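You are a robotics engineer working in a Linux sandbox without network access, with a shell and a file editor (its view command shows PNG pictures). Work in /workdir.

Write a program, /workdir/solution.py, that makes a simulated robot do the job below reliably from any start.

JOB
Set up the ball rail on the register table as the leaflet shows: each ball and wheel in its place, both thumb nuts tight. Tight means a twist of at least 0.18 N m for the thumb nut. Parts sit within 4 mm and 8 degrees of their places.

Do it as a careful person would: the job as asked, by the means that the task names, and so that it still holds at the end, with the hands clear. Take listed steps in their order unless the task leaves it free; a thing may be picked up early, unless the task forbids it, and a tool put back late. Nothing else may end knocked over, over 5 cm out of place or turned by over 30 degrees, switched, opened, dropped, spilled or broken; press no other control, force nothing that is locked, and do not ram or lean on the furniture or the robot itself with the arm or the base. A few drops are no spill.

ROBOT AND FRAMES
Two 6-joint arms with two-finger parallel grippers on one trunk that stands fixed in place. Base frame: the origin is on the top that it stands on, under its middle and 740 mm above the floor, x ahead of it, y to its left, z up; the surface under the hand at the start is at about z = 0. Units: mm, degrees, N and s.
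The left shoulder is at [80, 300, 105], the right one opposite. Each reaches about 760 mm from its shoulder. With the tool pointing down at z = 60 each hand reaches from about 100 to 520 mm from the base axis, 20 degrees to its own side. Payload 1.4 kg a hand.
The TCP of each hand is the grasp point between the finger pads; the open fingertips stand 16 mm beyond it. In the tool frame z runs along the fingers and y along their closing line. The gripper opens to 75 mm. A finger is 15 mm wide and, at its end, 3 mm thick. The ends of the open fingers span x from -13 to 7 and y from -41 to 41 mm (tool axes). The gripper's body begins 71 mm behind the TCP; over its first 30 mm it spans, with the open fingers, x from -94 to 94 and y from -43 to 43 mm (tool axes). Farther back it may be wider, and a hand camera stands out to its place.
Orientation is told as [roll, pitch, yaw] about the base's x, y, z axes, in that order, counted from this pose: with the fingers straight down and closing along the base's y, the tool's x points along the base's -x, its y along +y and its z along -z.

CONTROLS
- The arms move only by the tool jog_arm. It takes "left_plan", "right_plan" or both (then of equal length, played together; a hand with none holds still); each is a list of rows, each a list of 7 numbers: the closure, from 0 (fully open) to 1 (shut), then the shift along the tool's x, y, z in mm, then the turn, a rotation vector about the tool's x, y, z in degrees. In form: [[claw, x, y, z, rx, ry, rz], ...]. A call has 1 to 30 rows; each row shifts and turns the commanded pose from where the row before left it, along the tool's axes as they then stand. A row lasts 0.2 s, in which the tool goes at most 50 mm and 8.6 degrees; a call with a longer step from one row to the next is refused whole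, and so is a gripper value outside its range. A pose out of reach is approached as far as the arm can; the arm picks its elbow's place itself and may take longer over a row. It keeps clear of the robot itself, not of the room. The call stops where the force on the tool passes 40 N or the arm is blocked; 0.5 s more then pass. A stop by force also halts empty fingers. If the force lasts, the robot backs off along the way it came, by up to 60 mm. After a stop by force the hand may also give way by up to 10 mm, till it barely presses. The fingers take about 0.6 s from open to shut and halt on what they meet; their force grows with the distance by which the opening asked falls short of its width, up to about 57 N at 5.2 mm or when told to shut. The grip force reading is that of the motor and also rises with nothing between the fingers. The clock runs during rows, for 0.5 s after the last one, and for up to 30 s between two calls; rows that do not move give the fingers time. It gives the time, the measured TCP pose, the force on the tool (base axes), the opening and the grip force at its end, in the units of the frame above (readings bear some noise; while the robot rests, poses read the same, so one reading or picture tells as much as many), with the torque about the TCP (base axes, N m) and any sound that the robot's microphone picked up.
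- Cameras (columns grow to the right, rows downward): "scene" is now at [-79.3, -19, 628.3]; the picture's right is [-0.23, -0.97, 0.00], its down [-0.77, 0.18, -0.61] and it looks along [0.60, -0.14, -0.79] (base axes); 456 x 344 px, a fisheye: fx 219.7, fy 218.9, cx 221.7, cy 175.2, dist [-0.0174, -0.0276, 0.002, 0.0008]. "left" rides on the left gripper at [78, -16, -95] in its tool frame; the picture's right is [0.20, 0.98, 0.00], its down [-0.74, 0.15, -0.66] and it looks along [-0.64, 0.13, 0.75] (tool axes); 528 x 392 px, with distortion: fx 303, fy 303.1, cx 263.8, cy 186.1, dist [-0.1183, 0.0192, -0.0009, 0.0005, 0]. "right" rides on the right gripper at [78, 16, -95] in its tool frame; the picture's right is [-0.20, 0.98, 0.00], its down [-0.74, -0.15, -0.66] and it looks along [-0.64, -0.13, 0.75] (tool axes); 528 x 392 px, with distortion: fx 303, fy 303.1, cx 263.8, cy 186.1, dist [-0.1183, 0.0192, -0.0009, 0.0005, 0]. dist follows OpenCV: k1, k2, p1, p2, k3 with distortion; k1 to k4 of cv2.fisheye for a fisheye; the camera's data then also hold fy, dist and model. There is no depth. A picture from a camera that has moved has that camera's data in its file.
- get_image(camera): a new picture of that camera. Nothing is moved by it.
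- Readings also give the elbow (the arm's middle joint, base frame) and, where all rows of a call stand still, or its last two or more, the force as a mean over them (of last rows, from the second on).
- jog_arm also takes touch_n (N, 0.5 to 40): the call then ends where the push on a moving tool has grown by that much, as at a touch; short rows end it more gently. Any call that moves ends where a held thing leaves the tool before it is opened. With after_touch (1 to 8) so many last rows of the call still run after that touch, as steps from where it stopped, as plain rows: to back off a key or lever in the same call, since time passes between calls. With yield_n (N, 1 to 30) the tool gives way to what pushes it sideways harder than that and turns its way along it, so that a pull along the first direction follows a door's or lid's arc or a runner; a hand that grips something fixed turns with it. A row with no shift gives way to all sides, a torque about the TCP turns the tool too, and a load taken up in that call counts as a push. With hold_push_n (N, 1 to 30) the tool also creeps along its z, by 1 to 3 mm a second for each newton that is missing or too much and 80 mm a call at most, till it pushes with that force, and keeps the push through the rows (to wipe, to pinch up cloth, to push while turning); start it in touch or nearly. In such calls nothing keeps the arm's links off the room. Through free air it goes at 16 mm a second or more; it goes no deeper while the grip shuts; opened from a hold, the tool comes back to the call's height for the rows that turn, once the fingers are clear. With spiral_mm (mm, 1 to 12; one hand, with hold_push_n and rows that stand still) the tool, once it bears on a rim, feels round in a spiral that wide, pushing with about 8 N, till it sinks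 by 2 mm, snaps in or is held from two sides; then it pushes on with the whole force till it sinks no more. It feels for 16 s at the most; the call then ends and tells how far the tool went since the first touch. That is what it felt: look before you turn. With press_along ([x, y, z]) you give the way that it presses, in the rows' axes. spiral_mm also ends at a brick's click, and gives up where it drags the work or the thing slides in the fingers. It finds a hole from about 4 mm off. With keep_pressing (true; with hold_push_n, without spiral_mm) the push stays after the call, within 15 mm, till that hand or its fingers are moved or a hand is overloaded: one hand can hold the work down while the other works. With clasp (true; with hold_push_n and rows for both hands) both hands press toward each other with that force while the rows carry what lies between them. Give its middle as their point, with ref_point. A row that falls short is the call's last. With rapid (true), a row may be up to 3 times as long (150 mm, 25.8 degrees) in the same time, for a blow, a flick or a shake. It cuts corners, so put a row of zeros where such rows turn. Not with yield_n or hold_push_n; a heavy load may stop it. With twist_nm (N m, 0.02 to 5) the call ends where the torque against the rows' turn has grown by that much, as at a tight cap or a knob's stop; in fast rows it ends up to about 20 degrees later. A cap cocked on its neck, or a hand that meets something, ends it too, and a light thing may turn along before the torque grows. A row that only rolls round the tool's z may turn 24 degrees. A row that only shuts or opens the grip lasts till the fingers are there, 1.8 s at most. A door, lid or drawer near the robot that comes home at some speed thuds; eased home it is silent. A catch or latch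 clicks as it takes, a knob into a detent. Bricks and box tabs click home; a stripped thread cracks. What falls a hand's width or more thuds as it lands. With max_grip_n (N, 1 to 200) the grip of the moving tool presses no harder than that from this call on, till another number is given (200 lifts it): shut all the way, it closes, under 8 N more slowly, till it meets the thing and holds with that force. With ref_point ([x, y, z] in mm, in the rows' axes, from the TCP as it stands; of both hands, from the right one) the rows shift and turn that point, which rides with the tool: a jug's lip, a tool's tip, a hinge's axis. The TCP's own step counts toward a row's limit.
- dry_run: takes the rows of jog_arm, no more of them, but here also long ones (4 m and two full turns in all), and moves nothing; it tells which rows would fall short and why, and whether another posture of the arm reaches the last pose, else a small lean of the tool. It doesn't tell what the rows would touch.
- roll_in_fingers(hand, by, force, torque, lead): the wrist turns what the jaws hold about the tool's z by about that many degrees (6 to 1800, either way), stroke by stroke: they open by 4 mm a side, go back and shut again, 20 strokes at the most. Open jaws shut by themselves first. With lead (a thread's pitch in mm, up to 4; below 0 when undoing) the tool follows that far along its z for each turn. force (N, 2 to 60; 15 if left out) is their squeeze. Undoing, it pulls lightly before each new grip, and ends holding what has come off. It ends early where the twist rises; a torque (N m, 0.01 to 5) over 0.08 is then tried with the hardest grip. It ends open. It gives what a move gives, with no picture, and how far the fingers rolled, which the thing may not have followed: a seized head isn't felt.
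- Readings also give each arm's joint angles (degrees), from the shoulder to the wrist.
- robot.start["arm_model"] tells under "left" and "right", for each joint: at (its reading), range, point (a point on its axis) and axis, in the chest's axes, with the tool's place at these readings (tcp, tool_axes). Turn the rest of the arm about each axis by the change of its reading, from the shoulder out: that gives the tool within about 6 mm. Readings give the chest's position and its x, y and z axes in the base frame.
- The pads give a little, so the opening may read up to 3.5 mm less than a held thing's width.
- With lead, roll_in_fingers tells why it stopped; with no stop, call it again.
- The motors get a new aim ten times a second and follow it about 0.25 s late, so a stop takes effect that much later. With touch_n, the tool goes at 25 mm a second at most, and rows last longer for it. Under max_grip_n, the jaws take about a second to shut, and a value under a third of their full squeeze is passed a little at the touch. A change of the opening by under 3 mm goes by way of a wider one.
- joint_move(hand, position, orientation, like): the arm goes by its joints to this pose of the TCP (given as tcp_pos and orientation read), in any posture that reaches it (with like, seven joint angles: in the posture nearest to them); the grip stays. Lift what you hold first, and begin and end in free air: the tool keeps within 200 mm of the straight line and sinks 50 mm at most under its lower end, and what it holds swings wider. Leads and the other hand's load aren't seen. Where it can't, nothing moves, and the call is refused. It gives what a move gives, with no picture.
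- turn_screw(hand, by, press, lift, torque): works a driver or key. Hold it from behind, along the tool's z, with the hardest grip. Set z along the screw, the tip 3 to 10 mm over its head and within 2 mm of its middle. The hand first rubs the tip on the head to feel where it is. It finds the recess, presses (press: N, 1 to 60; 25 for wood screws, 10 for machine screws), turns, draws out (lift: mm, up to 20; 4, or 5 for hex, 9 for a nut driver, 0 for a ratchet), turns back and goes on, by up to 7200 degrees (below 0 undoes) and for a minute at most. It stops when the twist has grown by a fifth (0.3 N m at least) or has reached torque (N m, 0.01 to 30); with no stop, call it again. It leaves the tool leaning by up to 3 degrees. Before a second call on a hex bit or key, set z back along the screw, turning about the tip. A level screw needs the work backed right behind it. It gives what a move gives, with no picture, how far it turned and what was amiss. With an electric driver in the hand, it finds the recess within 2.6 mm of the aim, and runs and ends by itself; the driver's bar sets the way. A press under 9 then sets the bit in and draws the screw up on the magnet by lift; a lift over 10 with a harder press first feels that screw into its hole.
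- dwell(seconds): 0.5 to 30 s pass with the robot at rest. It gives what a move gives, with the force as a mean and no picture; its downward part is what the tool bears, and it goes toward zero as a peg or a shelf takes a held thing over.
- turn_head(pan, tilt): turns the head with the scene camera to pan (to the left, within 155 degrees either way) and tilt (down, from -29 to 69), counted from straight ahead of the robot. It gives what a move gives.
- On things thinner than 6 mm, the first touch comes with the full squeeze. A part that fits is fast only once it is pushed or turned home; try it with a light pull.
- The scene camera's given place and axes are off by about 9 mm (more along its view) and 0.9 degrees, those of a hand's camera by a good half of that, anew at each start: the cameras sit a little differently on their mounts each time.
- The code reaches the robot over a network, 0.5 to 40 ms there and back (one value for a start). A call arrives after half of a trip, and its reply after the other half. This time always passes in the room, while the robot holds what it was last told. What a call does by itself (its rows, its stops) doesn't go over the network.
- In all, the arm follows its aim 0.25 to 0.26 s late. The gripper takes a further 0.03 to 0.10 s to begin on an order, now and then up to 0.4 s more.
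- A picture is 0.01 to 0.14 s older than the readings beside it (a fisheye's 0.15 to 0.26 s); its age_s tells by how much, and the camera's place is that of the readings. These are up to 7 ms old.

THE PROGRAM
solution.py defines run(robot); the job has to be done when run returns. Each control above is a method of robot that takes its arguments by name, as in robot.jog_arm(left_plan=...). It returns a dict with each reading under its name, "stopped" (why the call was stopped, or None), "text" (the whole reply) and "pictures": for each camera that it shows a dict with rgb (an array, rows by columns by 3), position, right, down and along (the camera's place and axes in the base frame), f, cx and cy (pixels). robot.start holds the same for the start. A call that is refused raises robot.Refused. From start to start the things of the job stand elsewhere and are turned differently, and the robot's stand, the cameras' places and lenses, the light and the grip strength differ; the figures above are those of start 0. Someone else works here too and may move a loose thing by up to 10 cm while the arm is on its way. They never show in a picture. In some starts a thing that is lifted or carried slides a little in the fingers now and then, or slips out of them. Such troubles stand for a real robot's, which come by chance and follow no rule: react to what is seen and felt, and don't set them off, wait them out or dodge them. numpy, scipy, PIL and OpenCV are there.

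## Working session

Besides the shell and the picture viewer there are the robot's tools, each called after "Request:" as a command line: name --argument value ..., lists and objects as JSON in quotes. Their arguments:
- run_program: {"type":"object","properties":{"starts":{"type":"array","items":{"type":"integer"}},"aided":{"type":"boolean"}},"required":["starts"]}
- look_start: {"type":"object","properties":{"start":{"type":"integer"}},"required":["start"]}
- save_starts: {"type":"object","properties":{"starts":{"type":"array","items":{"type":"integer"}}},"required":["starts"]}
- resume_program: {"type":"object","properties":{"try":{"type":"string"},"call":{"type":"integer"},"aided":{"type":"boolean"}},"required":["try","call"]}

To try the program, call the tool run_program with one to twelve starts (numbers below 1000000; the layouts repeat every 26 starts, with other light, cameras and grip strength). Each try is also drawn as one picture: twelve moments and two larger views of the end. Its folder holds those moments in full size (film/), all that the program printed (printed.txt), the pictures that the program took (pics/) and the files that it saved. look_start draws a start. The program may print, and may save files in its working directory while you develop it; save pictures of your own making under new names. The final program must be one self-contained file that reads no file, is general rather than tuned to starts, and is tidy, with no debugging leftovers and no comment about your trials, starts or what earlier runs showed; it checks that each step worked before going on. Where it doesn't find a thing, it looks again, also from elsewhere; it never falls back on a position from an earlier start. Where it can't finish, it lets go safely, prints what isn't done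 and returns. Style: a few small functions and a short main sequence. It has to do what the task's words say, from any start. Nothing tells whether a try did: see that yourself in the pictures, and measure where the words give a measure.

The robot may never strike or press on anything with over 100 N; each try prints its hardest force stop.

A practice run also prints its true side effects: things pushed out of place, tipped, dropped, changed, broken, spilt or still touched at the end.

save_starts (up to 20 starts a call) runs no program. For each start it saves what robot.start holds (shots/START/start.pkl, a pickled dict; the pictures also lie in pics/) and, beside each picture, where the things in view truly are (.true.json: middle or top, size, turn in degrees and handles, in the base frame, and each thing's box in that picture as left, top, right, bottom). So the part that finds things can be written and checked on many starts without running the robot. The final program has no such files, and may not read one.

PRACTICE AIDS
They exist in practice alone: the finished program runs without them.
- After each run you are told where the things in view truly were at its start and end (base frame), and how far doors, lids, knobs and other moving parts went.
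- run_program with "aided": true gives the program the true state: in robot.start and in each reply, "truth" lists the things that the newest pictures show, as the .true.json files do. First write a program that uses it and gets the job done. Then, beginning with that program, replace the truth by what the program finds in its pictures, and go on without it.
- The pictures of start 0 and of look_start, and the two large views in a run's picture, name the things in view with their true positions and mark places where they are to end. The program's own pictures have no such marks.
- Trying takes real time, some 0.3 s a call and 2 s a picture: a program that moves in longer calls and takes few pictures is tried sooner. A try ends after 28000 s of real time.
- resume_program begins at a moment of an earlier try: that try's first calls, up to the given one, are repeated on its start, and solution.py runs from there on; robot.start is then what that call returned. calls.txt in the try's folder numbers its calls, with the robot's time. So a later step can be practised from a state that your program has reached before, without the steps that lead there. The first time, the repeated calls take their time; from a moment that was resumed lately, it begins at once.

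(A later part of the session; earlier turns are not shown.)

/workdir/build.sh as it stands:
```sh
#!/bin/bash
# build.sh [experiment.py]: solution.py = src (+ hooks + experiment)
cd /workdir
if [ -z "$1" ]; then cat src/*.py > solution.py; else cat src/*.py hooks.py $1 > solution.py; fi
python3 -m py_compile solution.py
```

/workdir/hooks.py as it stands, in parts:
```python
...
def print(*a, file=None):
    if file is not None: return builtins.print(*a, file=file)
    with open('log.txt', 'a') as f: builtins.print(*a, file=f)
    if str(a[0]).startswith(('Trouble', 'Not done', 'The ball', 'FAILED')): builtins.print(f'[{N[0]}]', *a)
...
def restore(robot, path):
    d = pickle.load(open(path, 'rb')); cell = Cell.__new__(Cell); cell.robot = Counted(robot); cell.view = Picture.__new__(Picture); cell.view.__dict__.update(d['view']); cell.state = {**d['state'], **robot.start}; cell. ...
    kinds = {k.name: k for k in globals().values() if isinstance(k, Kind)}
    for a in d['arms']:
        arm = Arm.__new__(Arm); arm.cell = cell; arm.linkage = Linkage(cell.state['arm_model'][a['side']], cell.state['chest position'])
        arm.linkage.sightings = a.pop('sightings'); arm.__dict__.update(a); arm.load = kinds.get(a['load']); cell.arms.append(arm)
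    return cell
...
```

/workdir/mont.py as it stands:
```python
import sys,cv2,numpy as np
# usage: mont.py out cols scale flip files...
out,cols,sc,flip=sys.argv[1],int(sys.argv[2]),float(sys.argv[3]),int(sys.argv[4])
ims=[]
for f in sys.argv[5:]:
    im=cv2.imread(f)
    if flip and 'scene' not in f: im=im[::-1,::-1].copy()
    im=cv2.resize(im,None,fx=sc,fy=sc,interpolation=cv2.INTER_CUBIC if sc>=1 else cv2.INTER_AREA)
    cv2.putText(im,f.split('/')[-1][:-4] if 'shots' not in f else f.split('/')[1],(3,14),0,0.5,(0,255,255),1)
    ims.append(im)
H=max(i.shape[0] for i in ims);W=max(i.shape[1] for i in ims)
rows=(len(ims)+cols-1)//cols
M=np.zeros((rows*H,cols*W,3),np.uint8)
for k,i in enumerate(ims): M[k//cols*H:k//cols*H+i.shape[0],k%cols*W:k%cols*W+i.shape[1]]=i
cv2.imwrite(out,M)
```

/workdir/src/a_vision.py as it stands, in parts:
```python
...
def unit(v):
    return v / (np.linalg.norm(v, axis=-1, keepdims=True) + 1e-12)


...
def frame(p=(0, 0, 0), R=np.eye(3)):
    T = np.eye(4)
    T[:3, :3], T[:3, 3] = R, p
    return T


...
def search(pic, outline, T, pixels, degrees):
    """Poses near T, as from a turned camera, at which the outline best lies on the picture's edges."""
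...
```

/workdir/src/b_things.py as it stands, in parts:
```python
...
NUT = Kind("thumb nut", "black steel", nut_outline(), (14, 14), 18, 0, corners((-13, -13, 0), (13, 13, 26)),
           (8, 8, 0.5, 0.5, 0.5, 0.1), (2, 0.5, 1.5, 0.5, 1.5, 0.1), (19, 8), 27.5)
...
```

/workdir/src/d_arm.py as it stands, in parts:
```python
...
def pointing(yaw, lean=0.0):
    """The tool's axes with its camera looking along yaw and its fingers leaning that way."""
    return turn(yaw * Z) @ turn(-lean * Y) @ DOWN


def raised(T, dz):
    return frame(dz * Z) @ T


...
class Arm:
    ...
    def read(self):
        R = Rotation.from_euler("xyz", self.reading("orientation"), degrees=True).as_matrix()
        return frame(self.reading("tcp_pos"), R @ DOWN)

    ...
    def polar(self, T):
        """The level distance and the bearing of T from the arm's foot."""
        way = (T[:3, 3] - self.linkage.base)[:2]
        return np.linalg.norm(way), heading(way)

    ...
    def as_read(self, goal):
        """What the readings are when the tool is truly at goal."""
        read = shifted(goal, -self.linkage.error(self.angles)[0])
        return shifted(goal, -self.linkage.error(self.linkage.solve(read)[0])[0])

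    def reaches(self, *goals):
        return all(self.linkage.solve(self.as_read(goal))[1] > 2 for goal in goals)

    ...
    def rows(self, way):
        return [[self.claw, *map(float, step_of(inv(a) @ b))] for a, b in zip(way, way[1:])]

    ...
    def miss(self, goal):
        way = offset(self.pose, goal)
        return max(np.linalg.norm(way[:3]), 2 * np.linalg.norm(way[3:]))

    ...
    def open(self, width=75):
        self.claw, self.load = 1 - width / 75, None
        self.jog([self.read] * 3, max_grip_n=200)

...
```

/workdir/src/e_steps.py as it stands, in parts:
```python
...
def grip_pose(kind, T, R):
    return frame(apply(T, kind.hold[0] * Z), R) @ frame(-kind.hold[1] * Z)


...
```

View /workdir/v/a.png

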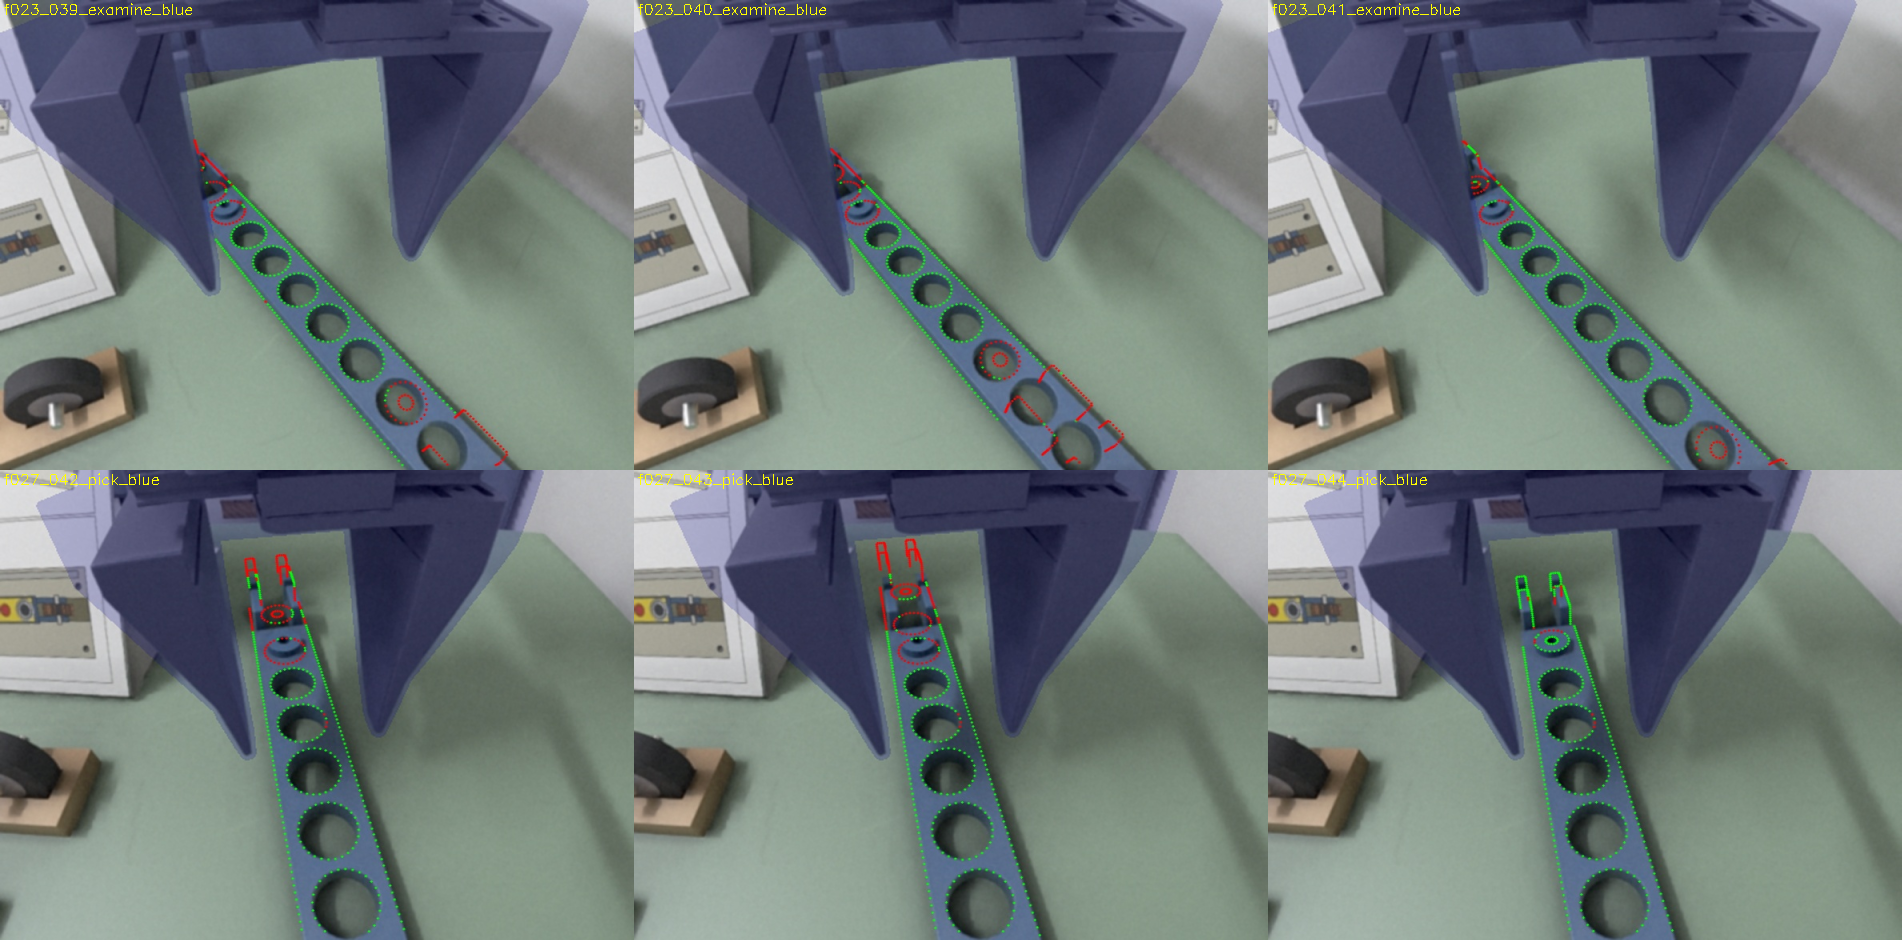

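```bash
cd /workdir && awk -F'[][]' '$2>=372 && $2<=490' runs/041_start81/log.txt | grep -v 'fit sight' | cut -c1-170; awk -F'[][]' '($2>=384 && $2<=408) || ($2>=438 && $2<=446) || ($2>=478 && $2<=490)' runs/041_start81/moves.txt | cut -c1-200; ls runs/041_start81 | grep -E '^f(3[89]|4[0-8]).*(pick|examine)' | tr '\n' ' '
```

```text
   [376] cinch (True, 0.05, array([0.18, 0.28, 0.45]))
   [380] fit in_place_black n=154 share 0.76 step [ 0.02  0.16  1.28  0.42 -0.07  0.  ]
   [380] in_place ('thumb nut', True)
   [382] fit examine_black n=154 share 0.76 step [0.98 0.74 0.08 0.21 0.04 0.  ]
   [383] choose_grip ('left', 'thumb nut', array([359.26, 116.98,   0.08]), 'lean 0 roll -45')
   [386] fit pick_black n=154 share 0.75 step [-0.2   0.56  0.13 -0.19  0.08  0.  ]
   [392] fit held_black n=154 share 0.63 step [-1.57 -0.06 -0.   -0.08  0.19  0.  ]
   [401] fit examine_black n=154 share 0.69 step [-3.05  0.47  0.26  0.05  0.07  0.  ]
   [402] choose_grip ('right', 'thumb nut', array([127.53, -33.05,   0.26]), 'lean 0 roll 0')
   [405] fit pick_black n=154 share 0.07 step [-0.67 -0.77 -0.   -0.    0.   -0.  ]
   [416] fit in_place_black n=154 share 0.09 step [-0.44 -0.21 -1.77  0.23 -0.57  0.  ]
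   [416] in_place ('thumb nut', False)
   [418] fit examine_black n=154 share 0.17 step [ 6.81  1.32 -0.01  0.02  0.02  0.  ]
   [418] fit examine_black n=154 share 0.01 step [ 3.25  3.44 -0.01  0.    0.01  0.  ]
   [418] fit examine_black n=154 share 0.27 step [-2.73  3.47 -0.02  0.   -0.    0.  ]
   [422] fit examine_black n=154 share 0.54 step [-3.6   0.78  0.17 -0.06 -0.02 -0.  ]
   [441] choose_grip ('right', 'thumb nut', array([79.22, 18.4 ,  0.17]), 'lean 10 roll -45')
   [444] fit pick_black n=154 share 0.14 step [ 1.11 -0.83  0.01  0.    0.   -0.  ]
   [452] fit in_place_black n=154 share 0.11 step [ 0.11  0.2  -7.09 -0.19  0.16  0.  ]
   [452] in_place ('thumb nut', False)
   [454] fit examine_black n=154 share 0.17 step [ 5.53  4.05  0.   -0.01 -0.04  0.  ]
   [454] fit examine_black n=154 share 0.03 step [ 7.05  4.49 -0.02 -0.    0.    0.  ]
   [454] fit examine_black n=154 share 0.26 step [ 3.45  5.14 -0.   -0.01  0.01 -0.  ]
   [458] fit examine_black n=154 share 0.17 step [ 8.97  1.55 -0.01 -0.02 -0.01 -0.  ]
   [458] fit examine_black n=154 share 0.02 step [-2.45 -1.68  0.01  0.   -0.   -0.  ]
   [458] fit examine_black n=154 share 0.27 step [-4.06  5.88 -0.   -0.01  0.01 -0.  ]
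   [460] fit examine_black n=154 share 0.56 step [-3.56  0.35  0.17 -0.03 -0.04 -0.  ]
   [479] choose_grip ('right', 'thumb nut', array([79.65, 18.44,  0.17]), 'lean 10 roll -45')
   [482] fit pick_black n=154 share 0.78 step [ 0.23 -0.56  0.02  0.05 -0.02 -0.  ]
   [485] ! right hand out of reach, approached as far as the arm can: row 1 (row 1: the arm would meet the robot's body; short by 5.0 mm and 0.0 degrees)
   [486] ! right hand out of reach, approached as far as the arm can: row 1 (row 1: the arm would meet the robot's body; short by 10.0 mm and 0.0 degrees)
[384] l travel<pick goal [359.3 117.   62.1] [  0.   0. -76.] miss [ 0.4  1.3 -0.7  0.5  0.1 -0.5] F [ 0.3 -0.2  2.3] w 27.5
[387] l move<pick goal [360.  117.3  47.2] [ -0.   0. -76.] miss [ 0.2  1.1 -0.7 -0.   0.   0. ] F [ 0.3 -1.  -0.6] w 41.6
[388] l move<pick goal [359.9 117.3  27.2] [ -0.   0. -76.] miss [-0.4  0.3  0.1 -0.   0.   0.1] F [0.6 0.2 0.7] w 41.6
[390] l rise<pick goal [360.1 117.1  50.6] [ -0.   0. -77.] miss [ 0.2 -0.8  4.1 -0.3 -0.4  0. ] F [-0.8  0.3 -0.6] w 26.2
[391] l travel<carry goal [127.  -32.2 106.3] [ -0.  -0. -79.] miss [-0.9 -0.5 -1.4  0.6  0.3 -0.2] F [-1.   4.  -2.7] w 26.2
[393] l move<set_down goal [127.3 -33.7  41.4] [ -0.  -0. -79.] miss [-0.3  1.1 -1.8  0.   0.1 -0. ] F [0.5 1.  1.2] w 26.2
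[394] l settle<move goal [127.3 -33.7  41.4] [ -0.  -0. -79.] miss [ 0.3 -0.4  0.3 -0.2  0.  -0. ] F [-0.1 -0.1 -0.6] w 26.2
[395] l set_down<pass_on goal [127.3 -33.7  24.4] [ -0.  -0. -79.] miss [ 0.4 -0.1 -4.1  0.   0.1 -0. ] F [ 0.7 -0.6  3.4] w 26.2
[397] l move<let_go goal [127.1 -33.2  62. ] [ -0.  -1. -79.] miss [ 0.1 -0.9  6.7 -0.8 -0.2 -0. ] F [ 0.2 -0.1 -0.6] w 37.3
[398] l settle<move goal [127.1 -33.2  62. ] [ -0.  -1. -79.] miss [-1.4  0.2 -0.8 -0.  -0.   0. ] F [ 1.2 -3.8  0.6] w 37.3
[399] l travel<park goal [290. 370. 115.] [0. 0. 0.] miss [ 1.6  1.3  0.9 -0.1 -0.   0.2] F [-3.2 -2.3 -1.1] w 37.3
[400] r travel<look_at goal [122.1 -51.4 100. ] [ 0.  0. 76.] miss [ 0.3  1.2 -0.2  0.2 -0.2  0.3] F [-0.8 -2.8 -1.4] w 75.0
[403] r travel<pick goal [127.6 -33.   62.3] [ 0.  0. 76.] miss [ 0.2 -1.  -0.7 -0.1 -0.1 -0.2] F [-0.4  0.3  1.5] w 27.0
[407] r move<let_go goal [127.1 -33.3  96.9] [ 0.  0. 76.] miss [-0.7  0.3  2.4  0.4 -0.1  0. ] F [ 0.1  0.5 -1.4] w 52.2
[442] r travel<pick goal [73.6 13.4 61.5] [  4. -10.  41.] miss [-0.1 -0.4  0.1 -0.  -0.1 -0.1] F [-0.4  2.   0.2] w 27.5
[446] r move<let_go goal [68.8  9.3 94.2] [ 3. -9. 42.] miss [ 0.6  0.6  1.9  0.5 -0.  -0.1] F [ 1.   2.7 -0.2] w 52.6
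[480] r travel<pick goal [74.  13.5 61.5] [  4. -10.  41.] miss [-1.8 -1.7 -2.  -0.2 -0.1 -0.2] F [-0.3  1.1  2.4] w 28.0
[483] r move<pick goal [76.5 14.9 46.8] [  4. -10.  41.] miss [ 1.  -0.4 -3.5  0.2 -0.1 -0.2] F [0.2 0.4 0.4] w 41.0
[484] r settle<move goal [76.5 14.9 46.8] [  4. -10.  41.] miss [ 0.7  1.  -0.3  0.2 -0.2  0.1] F [ 0.1  0.9 -0.3] w 41.0
[485] r move<pick goal [79.1 17.2 27.1] [  4. -10.  41.] miss [  3.3   3.3 -20.    0.3  -0.1   0.2] F [-0.3  0.6  0.2] w 41.0
[486] r settle<move goal [79.1 17.2 27.1] [  4. -10.  41.] miss [  3.3   3.3 -19.9   0.3  -0.1   0.2] F [-0.9  0.4  0.1] w 41.0
[488] r move<let_go goal [71.7 10.3 81.3] [  3. -10.  41.] miss [-0.3  1.   2.5  0.3 -0.  -0.2] F [ 1.3  0.3 -1.2] w 52.0
[490] r travel<park goal [ 290. -370.  115.] [0. 0. 0.] miss [ 1.6 -1.4  3.5 -0.8  0.2  0.1] F [-1.2  1.5 -0.6] w 75.0
f382_201_examine_black.jpg f386_203_pick_black.jpg f401_207_examine_black.jpg f405_209_pick_black.jpg f418_212_examine_black.jpg f418_213_examine_black.jpg f418_214_examine_black.jpg f422_216_examine_black.jpg f444_218_pick_black.jpg f454_221_examine_black.jpg f454_222_examine_black.jpg f454_223_examine_black.jpg f458_224_examine_black.jpg f458_225_examine_black.jpg f458_226_examine_black.jpg f460_228_examine_black.jpg f482_230_pick_black.jpg 
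```

```bash
cd /workdir && echo 71; awk -F'[][]' '$2>=112 && $2<=210' runs/041_start71/log.txt | grep -E 'choose|pick|Troub|!' | cut -c1-170; awk -F'[][]' '($2>=119 && $2<=128) || ($2>=198 && $2<=208)' runs/041_start71/moves.txt | cut -c1-200; echo 70;  awk -F'[][]' '$2>=122 && $2<=170' runs/041_start70/log.txt | grep -E 'choose|pick|Troub|!' | cut -c1-170; awk -F'[][]' '($2>=128 && $2<=142)' runs/041_start70/moves.txt | cut -c1-200; echo 25; awk -F'[][]' '($2>=22 && $2<=38) || ($2>=178 && $2<=215)' runs/041_start25/log.txt | grep -v 'fit sight' | cut -c1-170;  awk -F'[][]' '($2>=25 && $2<=38) || ($2>=182 && $2<=191)' runs/041_start25/moves.txt | cut -c1-200
```

```text
71
   [120] choose_grip ('right', 'glass ball', array([ 128.69, -246.91,   16.  ]), 'lean 20 roll -47')
   [123] ball pick_green share 0.95 step [ 0.93 -1.28  0.  ]
   [146] choose_grip ('right', 'glass ball', array([ 128.35, -246.45,   16.  ]), 'lean 20 roll -47')
   [149] ball pick_green share 0.95 step [ 1.9  -2.02  0.01]
   [173] choose_grip ('right', 'glass ball', array([ 128.34, -246.45,   16.  ]), 'lean 20 roll -47')
   [176] ball pick_green share 0.95 step [ 1.4 -1.9  0. ]
   [199] choose_grip ('right', 'glass ball', array([ 128.35, -246.45,   16.  ]), 'lean 20 roll -47')
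   [202] ball pick_green share 0.95 step [ 1.39 -1.91  0.  ]
[121] r travel<pick goal [ 141.1 -237.3   59.2] [-13.  15.  -7.] miss [ 2.8 -2.2 -1.7 -0.5 -0.1 -0. ] F [-0.5 -0.4  0.9] w 22.5
[124] r move<pick goal [ 137.9 -241.8   45.1] [-13.  15.  -7.] miss [-0.7  0.6  1.  -0.4  0.1  0.1] F [-0.1  1.8  1.8] w 36.3
[125] r move<pick goal [ 132.5 -246.    26.3] [-13.  15.  -7.] miss [-2.8 -1.  -6.2 -0.2 -0.2  0.2] F [3.3 2.2 8.6] w 36.3
[126] r settle<move goal [ 132.5 -246.    26.3] [-13.  15.  -7.] miss [-2.7 -1.6 -5.2 -0.3  0.4 -0. ] F [ 5.6  0.1 16.1] w 36.0
[128] r move<let_go goal [ 144.1 -240.5   66. ] [-14.  14.  -7.] miss [ 4.7  0.3 15.7  0.3 -0.3  0.2] F [-0.9 -1.2 -0.7] w 47.1
[200] r travel<pick goal [ 140.7 -236.7   59.2] [-13.  15.  -7.] miss [ 1.3  0.6  0.3 -0.5 -0.   0. ] F [-0.6 -0.7  2.1] w 22.5
[203] r move<pick goal [ 137.9 -241.9   45.1] [-13.  15.  -7.] miss [-0.5 -1.2 -0.5 -0.1 -0.3  0.2] F [-0.4  1.9  2.3] w 36.3
[204] r move<pick goal [ 132.5 -246.2   26.3] [-13.  15.  -7.] miss [-0.8 -2.3 -6.1 -0.1  0.1  0.1] F [ 0.4 -1.1  8.9] w 36.3
[205] r settle<move goal [ 132.5 -246.2   26.3] [-13.  15.  -7.] miss [-1.5 -1.6 -5.4 -0.8  0.1  0.2] F [ 3.8  2.5 12.8] w 36.3
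[207] r rise<pick goal [ 133.4 -244.9   54.3] [-13.  15.  -7.] miss [ 3.3  2.1 11.   0.5 -0.2 -0.1] F [-0.5 -0.3 -1.3] w 20.4
[208] r rise<pick goal [ 133.4 -244.9   54.3] [-13.  15.  -7.] miss [-0.1  0.8  0.1  0.4  0.1 -0.1] F [-0.4 -0.1 -1.2] w 20.4
70
   [130] choose_grip ('right', 'glass ball', array([ 134., -268.,   16.]), 'lean 20 roll -32')
   [133] ball pick_green share 0.94 step [ 0.86 -1.23  0.  ]
   [137] ! stopped in row 1 (right hand): the force on the tool passed its limit at 40 N (the readings are from after the stop); the commanded pose is now the measured on
   [151] choose_grip ('right', 'glass ball', array([ 134., -268.,   16.]), 'lean 20 roll -32')
   [154] ball pick_green share 0.94 step [ 0.87 -1.23  0.  ]
[131] r travel<pick goal [ 148.4 -261.7   59.2] [-9. 18. -6.] miss [ 1.1  0.3 -1.9 -0.1  0.1  0.1] F [1.8 0.8 1.4] w 22.1
[134] r move<pick goal [ 144.5 -265.1   45.1] [-9. 18. -6.] miss [-1.1 -0.4  0.4  0.1 -0.1 -0.1] F [0.4 0.5 1. ] w 36.2
[135] r move<pick goal [ 138.2 -267.8   26.3] [-9. 18. -6.] miss [-2.3 -0.9 -5.5 -0.2 -0.1 -0.1] F [3.8 1.2 9.4] w 36.2
[136] r settle<move goal [ 138.2 -267.8   26.3] [-9. 18. -6.] miss [-2.4 -1.1 -4.9 -0.4  0.5 -0.1] F [ 5.8  1.4 14.2] w 36.2
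[139] r move<let_go goal [ 149.6 -262.3   64.8] [-9. 18. -6.] miss [-0.3  0.7  2.1  0.   0.2  0.2] F [-2.1  0.6 -1.1] w 32.9
[141] r travel<park goal [ 290. -370.  115.] [0. 0. 0.] miss [ 1.1 -1.2  1.2 -0.1 -0.3 -0.2] F [-1.3  0.5  0.5] w 74.8
25
   [23] fit examine_blue n=1224 share 0.85 step [-18.24   0.15   0.44  -1.3    0.12  -0.12]
   [23] fit examine_blue n=1224 share 0.73 step [-0.03 -0.07  0.09 -0.71  0.    0.02]
   [23] fit examine_blue n=1224 share 0.75 step [-0.02 -0.05  0.   -0.45 -0.1   0.01]
   [24] choose_grip ('right', 'ball rail', array([ 349.76, -385.85,    0.44]), 'lean 1 roll 16')
   [27] fit pick_blue n=1224 share 0.83 step [0.89 1.39 0.89 0.69 0.16 0.2 ]
   [27] fit pick_blue n=1224 share 0.74 step [-0.05  0.01  0.04  0.08  0.07 -0.01]
   [27] fit pick_blue n=1224 share 0.72 step [-0.06  0.03  0.14  0.06  0.14 -0.03]
   [36] fit held_blue n=1224 share 0.35 step [ 0.81  7.91 -1.6  -0.09 -2.44  5.23]
   [178] ball in_place_red share 0.77 step [-4.61 -2.77  0.03]
   [178] in_place ('plastic ball', True)
   [178] ball in_place_red share 0.24 step [13.94 -0.86 -0.07]
   [178] in_place ('plastic ball', False)
   [178] ball in_place_red share 0.00 step [-0.45 -0.89  0.01]
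   [178] in_place ('plastic ball', False)
   [181] ball examine_red share 0.89 step [0.6  0.45 0.  ]
   [182] choose_grip ('right', 'plastic ball', array([ 207.53, -291.41,   16.  ]), 'lean 0 roll 90')
   [185] ball pick_red share 0.89 step [0. 0. 0.]
   [197] ball in_place_red share 0.16 step [ 0.64 -0.41  0.  ]
   [197] in_place ('plastic ball', False)
   [197] ball in_place_red share 0.28 step [0. 0. 0.]
   [197] in_place ('plastic ball', False)
   [199] ball in_place_red share 0.13 step [0.49 0.12 0.  ]
   [199] in_place ('plastic ball', False)
   [199] ball in_place_red share 0.16 step [ 0.11 -0.56  0.  ]
   [199] in_place ('plastic ball', False)
   [201] ball examine_red share 0.89 step [0.6  0.45 0.  ]
   [204] choose_grip ('right', 'plastic ball', array([ 207.52, -291.41,   16.  ]), 'lean 0 roll 90')
   [207] ball pick_red share 0.89 step [0. 0. 0.]
   [213] ball measure_held_red share 0.62 step [0. 0. 0.]
[25] r travel<pick goal [ 349.9 -384.6   53.9] [-1.  0. -0.] miss [-2.1  1.5 -1.7  0.   0.2  0.5] F [ 3.6 -0.8  1.3] w 34.4
[28] r move<pick goal [ 350.8 -384.    39.8] [-1.  0.  0.] miss [-0.7 -0.4 -2.2  0.3  0.2  0.1] F [0.9 0.7 0.6] w 48.2
[29] r settle<move goal [ 350.8 -384.    39.8] [-1.  0.  0.] miss [-0.9  0.5  0.3  0.  -0.1 -0.4] F [0.3 0.4 0.4] w 48.2
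[30] r move<pick goal [ 350.7 -384.2   19.8] [-1.  0.  0.] miss [ 1.1 -0.5 -1.  -0.3  0.  -0.1] F [ 0.  -0.8  0.5] w 48.2
[31] r settle<move goal [ 350.7 -384.2   19.8] [-1.  0.  0.] miss [ 0.3 -0.3  1.2 -0.2  0.1 -0.2] F [-0.3  0.   0.6] w 48.2
[33] r rise<pick goal [ 350.3 -384.3   42.3] [-1.  0.  0.] miss [ 1.3 -0.   7.2 -0.1 -0.5  0.2] F [ 0.5 -0.4 -2.9] w 33.7
[34] r rise<pick goal [ 350.3 -384.3   42.3] [-1.  0.  0.] miss [-0.3 -0.2  0.2 -0.2  0.   0. ] F [ 0.  -0.8 -2.5] w 33.7
[35] r move<carry goal [ 350.5 -384.2   69. ] [-0.  0.  0.] miss [-0.2 -0.1 -4.5  0.5  0.4 -0.1] F [-2.5  1.3 -2.9] w 0.0
[38] r move<let_go goal [ 350.3 -383.7  110.4] [-0. -0.  0.] miss [-1.   0.1  2.1 -0.  -0.3  0. ] F [-0.8  0.3 -1.2] w 11.0
[183] r travel<pick goal [ 207.5 -291.4   62. ] [ 0.  0. 93.] miss [ 0.2  0.8 -2.1  0.2 -0.2 -0.1] F [-1.9 -0.2  1.7] w 22.0
[186] r move<pick goal [ 207.5 -291.4   47. ] [ 0.  0. 93.] miss [-1.   0.2 -0.1 -0.1  0.3  0. ] F [0.6 0.8 1. ] w 36.0
[187] r move<pick goal [ 207.5 -291.4   27. ] [ 0.  0. 93.] miss [ 0.5 -0.3 -1.6 -0.1 -0.1 -0.2] F [ 0.1 -0.8  0.4] w 36.0
[188] r settle<move goal [ 207.5 -291.4   27. ] [ 0.  0. 93.] miss [ 0.2 -0.   1.4  0.3  0.1  0.3] F [ 0.5 -0.6  1.5] w 36.0
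[191] r move<let_go goal [ 207.2 -291.3   60.4] [-0.  0. 93.] miss [ 1.7  1.6  1.8  0.1 -0.2  0.1] F [-0.4 -0.2 -1.6] w 45.2
```

```bash
cd /workdir && grep -E '^ *(188|189|190)\b' runs/041_start25/calls.txt | cut -c1-250; python3 - <<'EOF'
import glob,re,numpy as np
for d in sorted(glob.glob('runs/03[8]_start*')+glob.glob('runs/041*')):
    t=open(d+'/log.txt').read(); mv=open(d+'/moves.txt').read().split('\n')
    for m in re.finditer(r"\[(\d+)\] choose_grip \('(\w+)', '(\w+ ball)', array\(\[(.*?)\]\), 'lean (\d+) roll (\S+)'",t):
        n=int(m[1]); L=[l for l in mv if l and n<int(l[1:l.index(']')])<n+10 and ('move<pick' in l or 'settle<move' in l)]
        if not L: continue
        F=np.array(re.search(r'F \[(.*?)\]',L[-1])[1].split(),float); miss=np.array(re.search(r'miss \[(.*?)\]',L[-1])[1].split(),float)
        if int(m[5])>5 or F[2]>3: print(d[5:],n,m[2][0],m[3],np.array(m[4].split(','),float).round()[:2],'lean',m[5],'roll',m[6],'miss',miss[:3],'F',F)
EOF
```

```text
188 250.2 s jog_arm
189 251.9 s jog_arm
190 253.3 s jog_arm
038_start58 122 r glass ball [ 146. -256.] lean 20 roll -32 miss [-1.4 -0.8 -4. ] F [ 3.6  0.1 11.8]
038_start58 143 r plastic ball [ 147. -214.] lean 20 roll -16 miss [-0.1  0.2 -2.9] F [0.1 0.6 7.4]
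038_start59 181 r glass ball [ 152. -261.] lean 20 roll -32 miss [-1.  -1.1 -3.5] F [ 1.7 -1.1 11.6]
038_start59 223 r plastic ball [ 151. -220.] lean 20 roll -16 miss [-0.6 -1.  -2.9] F [ 3.5 -0.5  8.8]
038_start60 98 r glass ball [ 132. -275.] lean 20 roll -16 miss [ 0.1 -0.2 -3.2] F [1.7 0.  9.3]
038_start60 160 r plastic ball [ 133. -234.] lean 20 roll -16 miss [-1.9 -0.9 -3.3] F [3.4 2.2 8.2]
038_start61 102 r glass ball [ 157. -268.] lean 20 roll -32 miss [-1.3 -0.9 -3.5] F [ 3.9  0.  10.1]
038_start61 163 r plastic ball [ 157. -227.] lean 20 roll -16 miss [-0.9 -1.1 -2.5] F [2.7 1.3 8.1]
038_start62 141 r glass ball [ 141. -262.] lean 20 roll -32 miss [-1.3 -0.3 -3.7] F [3.8 0.1 9.6]
038_start62 184 r plastic ball [ 141. -220.] lean 20 roll -16 miss [-0.3  0.6 -2.7] F [2.2 1.1 6.5]
038_start64 102 r glass ball [ 149. -282.] lean 20 roll -16 miss [-0.1 -0.4 -1.4] F [ 3.5 -1.6  8.2]
038_start64 166 r plastic ball [ 149. -241.] lean 20 roll -16 miss [ 0.1  0.2 -1.3] F [1.  1.5 3.8]
038_start65 102 r glass ball [ 148. -271.] lean 20 roll -32 miss [-1.2 -0.8 -3.6] F [ 7.4 -1.5  9.6]
038_start65 164 r plastic ball [ 149. -230.] lean 20 roll -16 miss [-0.4 -0.4 -2.4] F [2.3 2.8 6.4]
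038_start68 100 r glass ball [ 136. -264.] lean 20 roll -32 miss [-0.7 -0.9 -4.1] F [ 3.   0.9 10.6]
038_start68 166 r plastic ball [ 136. -223.] lean 20 roll -16 miss [-0.1 -0.9 -2.9] F [-0.2  0.1  8.8]
041_start22 157 r glass ball [ 130. -262.] lean 20 roll -32 miss [-1.9 -1.3 -4.3] F [ 4.3  0.8 11.9]
041_start22 224 r plastic ball [ 130. -221.] lean 20 roll -32 miss [-0.9 -0.9 -4.2] F [ 2.8  2.6 10.4]
041_start23 191 r glass ball [ 172. -324.] lean 20 roll -16 miss [-0.9  0.3 -2.1] F [ 3.5 -1.6  6.7]
041_start23 233 r plastic ball [ 173. -282.] lean 20 roll 0 miss [ 0.7 -0.1 -0.2] F [-1.6  0.2  1.4]
041_start70 107 l glass ball [134. 170.] lean 0 roll -15 miss [ 0.2 -0.1  0.7] F [ 0.5 -0.2  3.4]
041_start70 130 r glass ball [ 134. -268.] lean 20 roll -32 miss [-2.4 -1.1 -4.9] F [ 5.8  1.4 14.2]
041_start70 151 r glass ball [ 134. -268.] lean 20 roll -32 miss [-1.3 -1.4 -4.8] F [ 5.4  1.7 13.8]
041_start70 194 r plastic ball [ 135. -226.] lean 20 roll -16 miss [-1.3 -0.2 -3.2] F [1.4 0.8 9. ]
041_start71 120 r glass ball [ 129. -247.] lean 20 roll -47 miss [ 2.1 -0.2  0.3] F [-1.2 -0.9 -2.7]
041_start71 146 r glass ball [ 128. -246.] lean 20 roll -47 miss [-2.9 -2.2 -5.2] F [ 3.9  2.  15.7]
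041_start71 173 r glass ball [ 128. -246.] lean 20 roll -47 miss [ 0.6 -0.7  0.1] F [ 0.2  0.1 -1.1]
041_start71 199 r glass ball [ 128. -246.] lean 20 roll -47 miss [-1.5 -1.6 -5.4] F [ 3.8  2.5 12.8]
041_start71 249 r plastic ball [ 130. -206.] lean 20 roll -32 miss [-0.9 -1.8 -4.1] F [3.1 3.7 9.9]
041_start78 98 r glass ball [ 155. -265.] lean 20 roll -32 miss [-2.3 -0.7 -4.4] F [ 6.2  1.3 13.3]
041_start78 162 r plastic ball [ 156. -223.] lean 20 roll -16 miss [-0.4 -0.6 -3.1] F [2.2 1.6 7.4]
041_start79 115 r glass ball [ 149. -286.] lean 20 roll -16 miss [-1.5 -0.9 -3.2] F [ 3.3 -1.  10.3]
041_start79 135 r plastic ball [ 150. -244.] lean 20 roll 0 miss [-1.3 -1.  -1.7] F [1.8 0.1 4.5]
041_start81 188 r glass ball [ 148. -272.] lean 20 roll -32 miss [-0.9 -0.7 -4.1] F [ 4.2 -0.2 10. ]
041_start81 229 r plastic ball [ 148. -230.] lean 20 roll -16 miss [-1.1 -0.9 -3. ] F [4.2 1.8 7.5]
```

```bash
cd /workdir && python3 mont.py v/a.png 3 0.8 0 runs/041_start81/f{401_207_examine,405_209_pick,418_212_examine,422_216_examine,444_218_pick,482_230_pick}_black.jpg
```

```text
(no output)
```

View /workdir/v/a.png

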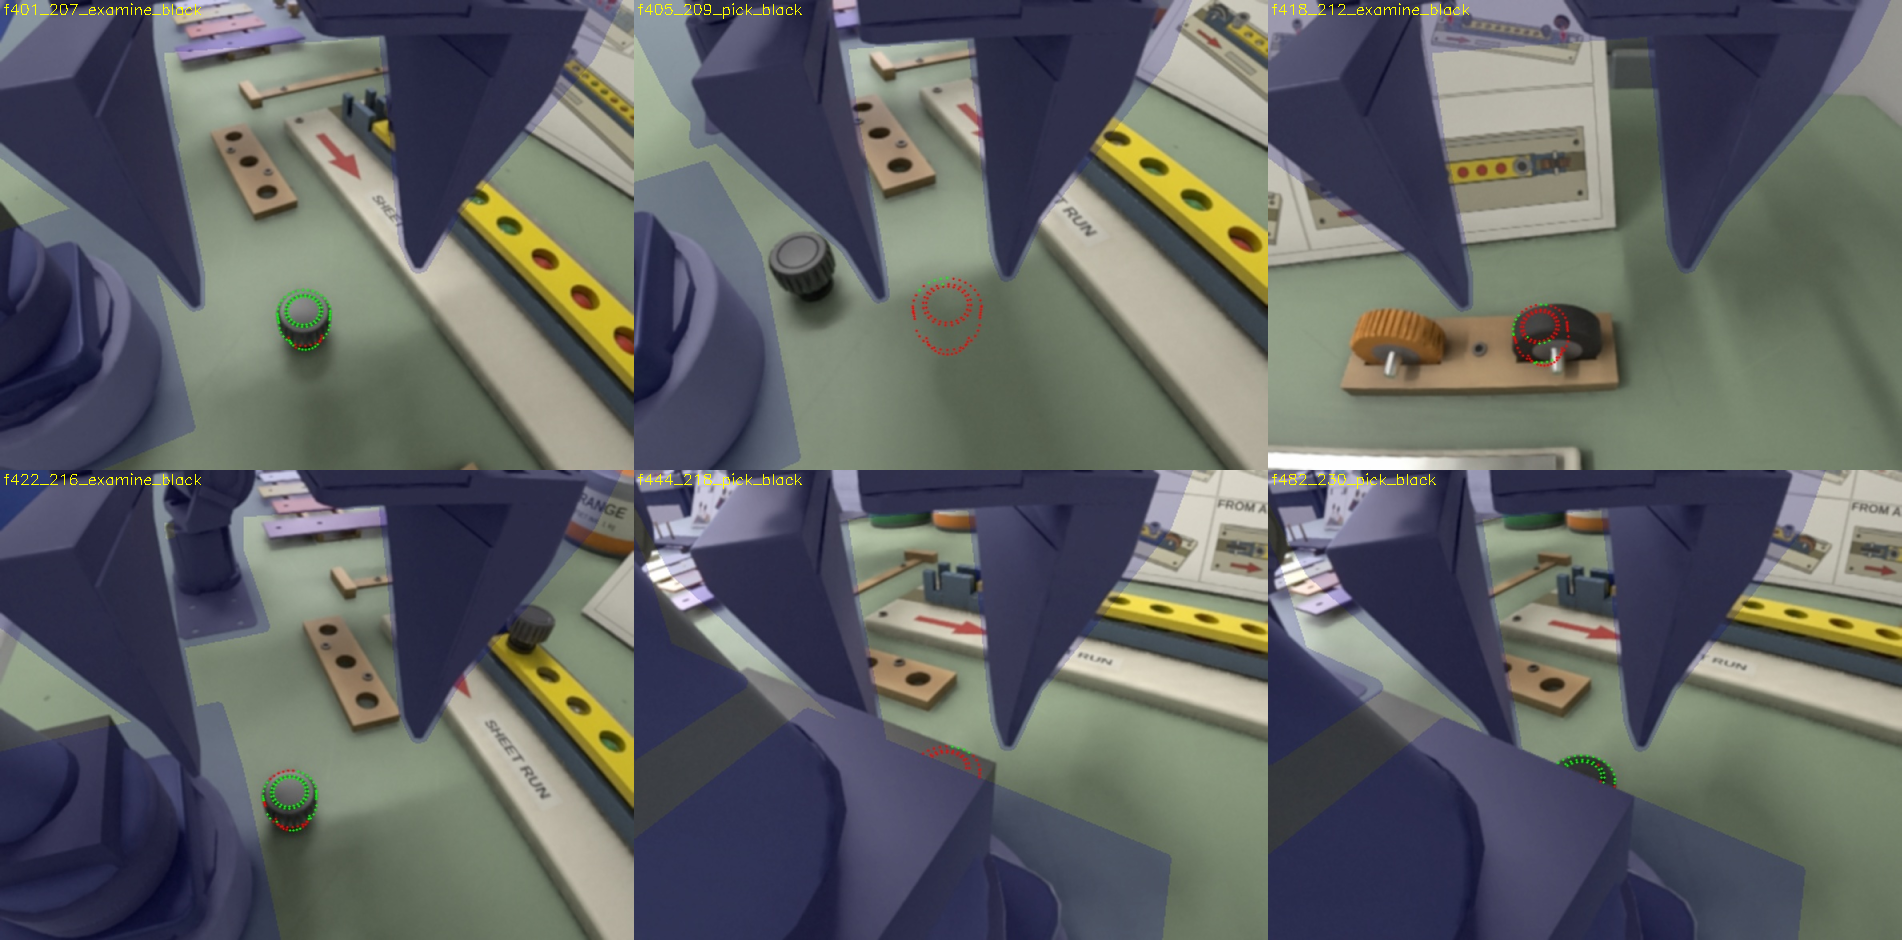

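```bash
cd /workdir && grep checkpoint runs/041_start81/log.txt | sed -n '8,9p'; cat > x6.py <<'EOF'
def run(robot):
    cell = restore(robot, '/workdir/runs/041_start81/cp_8.pkl'); arm = cell.arms[1]; arm.claw = 0
    for P in ((79.2, 18.4), (60, -60), (30, -110)):
        T = frame((*P, 0.2)); builtins.print(P, 'rolls', list(range(-90, 91, 15)))
        for lean in (30, 20, 10, 0, -15, -30):
            line = ''
            for roll in range(-90, 91, 15):
                tool = grip_pose(NUT, T, pointing(arm.polar(T)[1] + roll, lean)); hover = tool @ frame(-35 * Z); best = '  x'
                if arm.reaches(tool, hover):
                    best = '  -'
                    for m in (0, 6, 12, 20):
                        s = frame(-m * unit(tool[:3, 3] * [1, 1, 0]))
                        way = [arm.read] + [arm.as_read(G) for G in (raised(hover, 40), s @ hover, s @ tool)]
                        r = cell.robot.dry_run(right_plan=arm.rows(way))
                        if any('fall short' in k for k in r): break
                        best = '%3d' % m
                line += best
            builtins.print('%4d' % lean, line)
    builtins.print(r)
EOF
./build.sh x6.py
```

```text
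#### checkpoint 8 call 380 t=566.1 real=702
#### checkpoint 9 call 607 t=724.4 real=902
```

Request:
resume_program --try "041_start81" --call 422

```text
start 81: the program ran to its end; ended at 622 s after 243 calls; force stops 0; side effects: none; picture: runs/042_start81/film.png
truly, at the start (base frame, mm): ball rail middle [233.0, -379.0, 13.0], turned 0.0 degrees; keeper bar middle [263.0, 287.0, 3.0], turned 6.0 degrees; glass ball middle [147.0, -270.0, 16.0], turned -90.0 degrees; rubber wheel middle [353.0, -241.0, 22.0], turned -90.0 degrees; brush wheel middle [353.0, -161.0, 22.0], turned -90.0 degrees; thumb nut middle [351.0, 176.0, 13.0], turned 178.0 degrees; thumb nut middle [358.0, 119.0, 13.0], turned -148.0 degrees; orange ink can middle [595.0, 285.0, 46.0], turned -80.0 degrees; colour strip middle [220.0, 375.0, 14.0], turned 0.0 degrees; post nut middle [345.0, 485.0, 12.0], turned -180.0 degrees; green ink can middle [585.0, 420.0, 46.0], turned -87.0 degrees; colour strip middle [220.0, 450.0, 14.0], turned 0.0 degrees; leaflet middle [520.0, -62.0, 133.0], turned -84.0 degrees; colour strip middle [220.0, 525.0, 14.0], turned 0.0 degrees; front cover middle [220.0, 600.0, 14.0], turned 0.0 degrees
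truly, at the end (base frame, mm): ball rail middle [255.0, -40.0, 28.0], turned 90.0 degrees; keeper bar middle [254.0, -39.0, 35.0], turned -90.0 degrees; steel ball middle [256.0, 16.0, 23.0], turned -38.0 degrees; steel ball middle [254.0, 44.0, 23.0], turned -119.0 degrees; glass ball middle [255.0, -12.0, 23.0], turned -139.0 degrees; glass ball middle [256.0, -39.0, 23.0], turned 12.0 degrees; thumb nut middle [255.0, 75.0, 51.0], turned 158.0 degrees; thumb nut middle [77.0, 21.0, 13.0], turned -149.0 degrees; colour strip middle [220.0, 375.0, 14.0], turned 0.0 degrees; colour strip middle [220.0, 450.0, 14.0], turned 0.0 degrees; post nut middle [345.0, 485.0, 12.0], turned -180.0 degrees; colour strip middle [220.0, 525.0, 14.0], turned 0.0 degrees; front cover middle [220.0, 600.0, 14.0], turned 0.0 degrees; green ink can middle [585.0, 420.0, 46.0], turned -87.0 degrees; orange ink can middle [595.0, 285.0, 46.0], turned -80.0 degrees; leaflet middle [520.0, -62.0, 133.0], turned -84.0 degrees
(79.2, 18.4) rolls [-90, -75, -60, -45, -30, -15, 0, 15, 30, 45, 60, 75, 90]
  30   -  -  -  -  -  -  -  -  -  -  -  -  0
  20   -  -  -  0  -  -  -  -  -  -  -  -  -
  10   -  -  -  -  -  -  -  -  -  -  -  -  -
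   0   -  -  -  -  0  -  -  -  -  -  -  -  -
 -15   6 12  6 12  0  -  -  -  -  -  -  -  -
 -30  12 20  -  x  x  x  x  x  x  x  x  -  -
(60, -60) rolls [-90, -75, -60, -45, -30, -15, 0, 15, 30, 45, 60, 75, 90]
  30   -  -  -  -  -  -  -  -  -  -  -  -  -
  20   -  -  -  -  -  -  -  -  -  -  -  -  -
  10   -  -  -  -  -  -  -  -  -  -  -  -  -
   0   -  -  -  -  -  -  -  -  -  -  -  -  -
 -15   -  -  -  -  -  -  -  -  -  -  -  -  -
 -30   -  -  -  -  -  x  x  x  -  -  -  -  -
(30, -110) rolls [-90, -75, -60, -45, -30, -15, 0, 15, 30, 45, 60, 75, 90]
  30   -  -  -  -  -  -  -  -  -  -  -  -  -
  20   -  -  -  -  -  -  -  -  -  -  -  -  -
  10   -  -  -  -  -  -  -  -  -  -  -  -  -
   0   -  -  -  -  -  -  -  -  -  -  -  -  -
 -15   -  -  -  -  -  -  -  -  -  -  -  -  -
 -30   -  -  -  -  -  -  -  -  -  -  -  -  -
{'stopped': None, 'text': "right hand would fall short: row 1, 2, 3 (row 1: the arm would meet the robot's body; short by 142.0 mm and 104.0 degrees; no clear posture reaches the last pose from here; it does with the tool turned by [13.0, 3.0, 7.0] degrees about the base axes)", 'right hand would fall short': "row 1, 2, 3 (row 1: the arm would meet the robot's body; short by 142.0 mm and 104.0 degrees; no clear posture reaches the last pose from here; it does with the tool turned by [13.0, 3.0, 7.0] degrees about the base axes)", 'pictures': {}}
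```

```bash
cd /workdir && cat anom.py; python3 anom.py 'runs/041*' | grep -v 'cinch\|Trouble\|held thing left' | cut -c1-260
```

```text
import sys,re,glob,os
for r in sorted(glob.glob(sys.argv[1])):
    out=[]; f=r+'/log.txt' if os.path.exists(r+'/log.txt') else r+'/printed.txt'
    for l in open(f):
        l=l.strip()
        m=re.match(r'\[(\d+)\] (fit|ball) (held|look|pick)_(\w+) .*share (\S+) step \[(.*)\]',l)
        if m:
            v=[float(x) for x in m[6].split()]
            if max(map(abs,v[:3]))>(5.5 if m[3]=='pick' else 3.2) or (len(v)>3 and max(map(abs,v[3:]))>3.5) or float(m[5])<.38: out.append(l)
        elif 'Trouble' in l or ('!' in l and 'torque grew' not in l) or 'Not done' in l: out.append(l[:200])
        elif 'wiggle' in l: out.append(l.split(',')[0])
        elif 'cinch' in l: out.append(l)
    print('==',r[5:],' | '.join(x for x in out if 'wiggle' in x))
    for x in out:
        if 'wiggle' not in x: print('    ',x)
== 041_start20 
     Not done: ball rail on the studs; steel balls in pockets 1 and 2; glass balls in pockets 3 and 4; plastic balls in pockets 5 to 7; keeper bar on the studs; left thumb nut on its stud; left thumb nut t
== 041_start21 [438] wiggle ('brush wheel'
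     [292] ! left hand out of reach, approached as far as the arm can: row 1 (row 1: the arm can't take that pose from this posture; short by 0.0 mm and 3.0 degrees)
== 041_start22 
== 041_start23 
== 041_start24 [248] wiggle ('thumb nut' | [258] wiggle ('thumb nut' | [268] wiggle ('thumb nut' | [277] wiggle ('thumb nut' | [286] wiggle ('thumb nut' | [293] wiggle ('thumb nut' | [303] wiggle ('thumb nut' | [310] wiggle ('thumb nut' | [319] wiggle ('thumb 
== 041_start25 [262] wiggle ('keeper bar' | [289] wiggle ('thumb nut' | [299] wiggle ('thumb nut' | [412] wiggle ('thumb nut' | [421] wiggle ('thumb nut' | [430] wiggle ('thumb nut' | [559] wiggle ('brush wheel'
     [36] fit held_blue n=1224 share 0.35 step [ 0.81  7.91 -1.6  -0.09 -2.44  5.23]
     [57] fit held_blue n=1224 share 0.72 step [ 0.88  0.09 -4.85 -0.55 -0.54  0.13]
     [521] fit held_black n=74 share 0.94 step [ 0.2  -0.02 -7.54  0.15 -0.   -0.05]
== 041_start70 
     [137] ! stopped in row 1 (right hand): the force on the tool passed its limit at 40 N (the readings are from after the stop); the commanded pose is now the measured one
== 041_start71 
     [453] fit held_black n=154 share 0.37 step [-0.25  0.04  0.33  0.03 -0.17 -0.  ]
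== 041_start78 
== 041_start79 [325] wiggle ('thumb nut' | [333] wiggle ('thumb nut' | [341] wiggle ('thumb nut'
     [422] fit held_black n=74 share 0.93 step [ 0.26 -0.07 -5.37  0.08 -0.   -0.  ]
== 041_start80 
== 041_start81 
     [405] fit pick_black n=154 share 0.07 step [-0.67 -0.77 -0.   -0.    0.   -0.  ]
     [444] fit pick_black n=154 share 0.14 step [ 1.11 -0.83  0.01  0.    0.   -0.  ]
     [485] ! right hand out of reach, approached as far as the arm can: row 1 (row 1: the arm would meet the robot's body; short by 5.0 mm and 0.0 degrees)
     [486] ! right hand out of reach, approached as far as the arm can: row 1 (row 1: the arm would meet the robot's body; short by 10.0 mm and 0.0 degrees)
     [524] ! right hand out of reach, approached as far as the arm can: row 2 (row 2: the arm would meet the robot's body; short by 7.0 mm and 0.0 degrees)
     [525] ! right hand out of reach, approached as far as the arm can: row 1 (row 1: the arm would meet the robot's body; short by 10.0 mm and 0.0 degrees)
     [564] ! right hand out of reach, approached as far as the arm can: row 2 (row 2: the arm would meet the robot's body; short by 6.0 mm and 0.0 degrees)
     [565] ! right hand out of reach, approached as far as the arm can: row 1 (row 1: the arm would meet the robot's body; short by 4.0 mm and 0.0 degrees)
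     [566] ! right hand out of reach, approached as far as the arm can: row 1 (row 1: the arm would meet the robot's body; short by 5.0 mm and 0.0 degrees)
     [567] ! right hand out of reach, approached as far as the arm can: row 1 (row 1: the arm would meet the robot's body; short by 14.0 mm and 0.0 degrees)
     [604] ! right hand out of reach, approached as far as the arm can: row 3 (row 3: the arm would meet the robot's body; short by 3.0 mm and 0.0 degrees)
     [606] ! right hand out of reach, approached as far as the arm can: row 2 (row 2: the arm would meet the robot's body; short by 9.0 mm and 0.0 degrees)
     [607] ! right hand out of reach, approached as far as the arm can: row 1 (row 1: the arm would meet the robot's body; short by 8.0 mm and 0.0 degrees)
     Not done: right thumb nut on its stud; right thumb nut tight; rubber wheel in the left fork; brush wheel in the right fork
```

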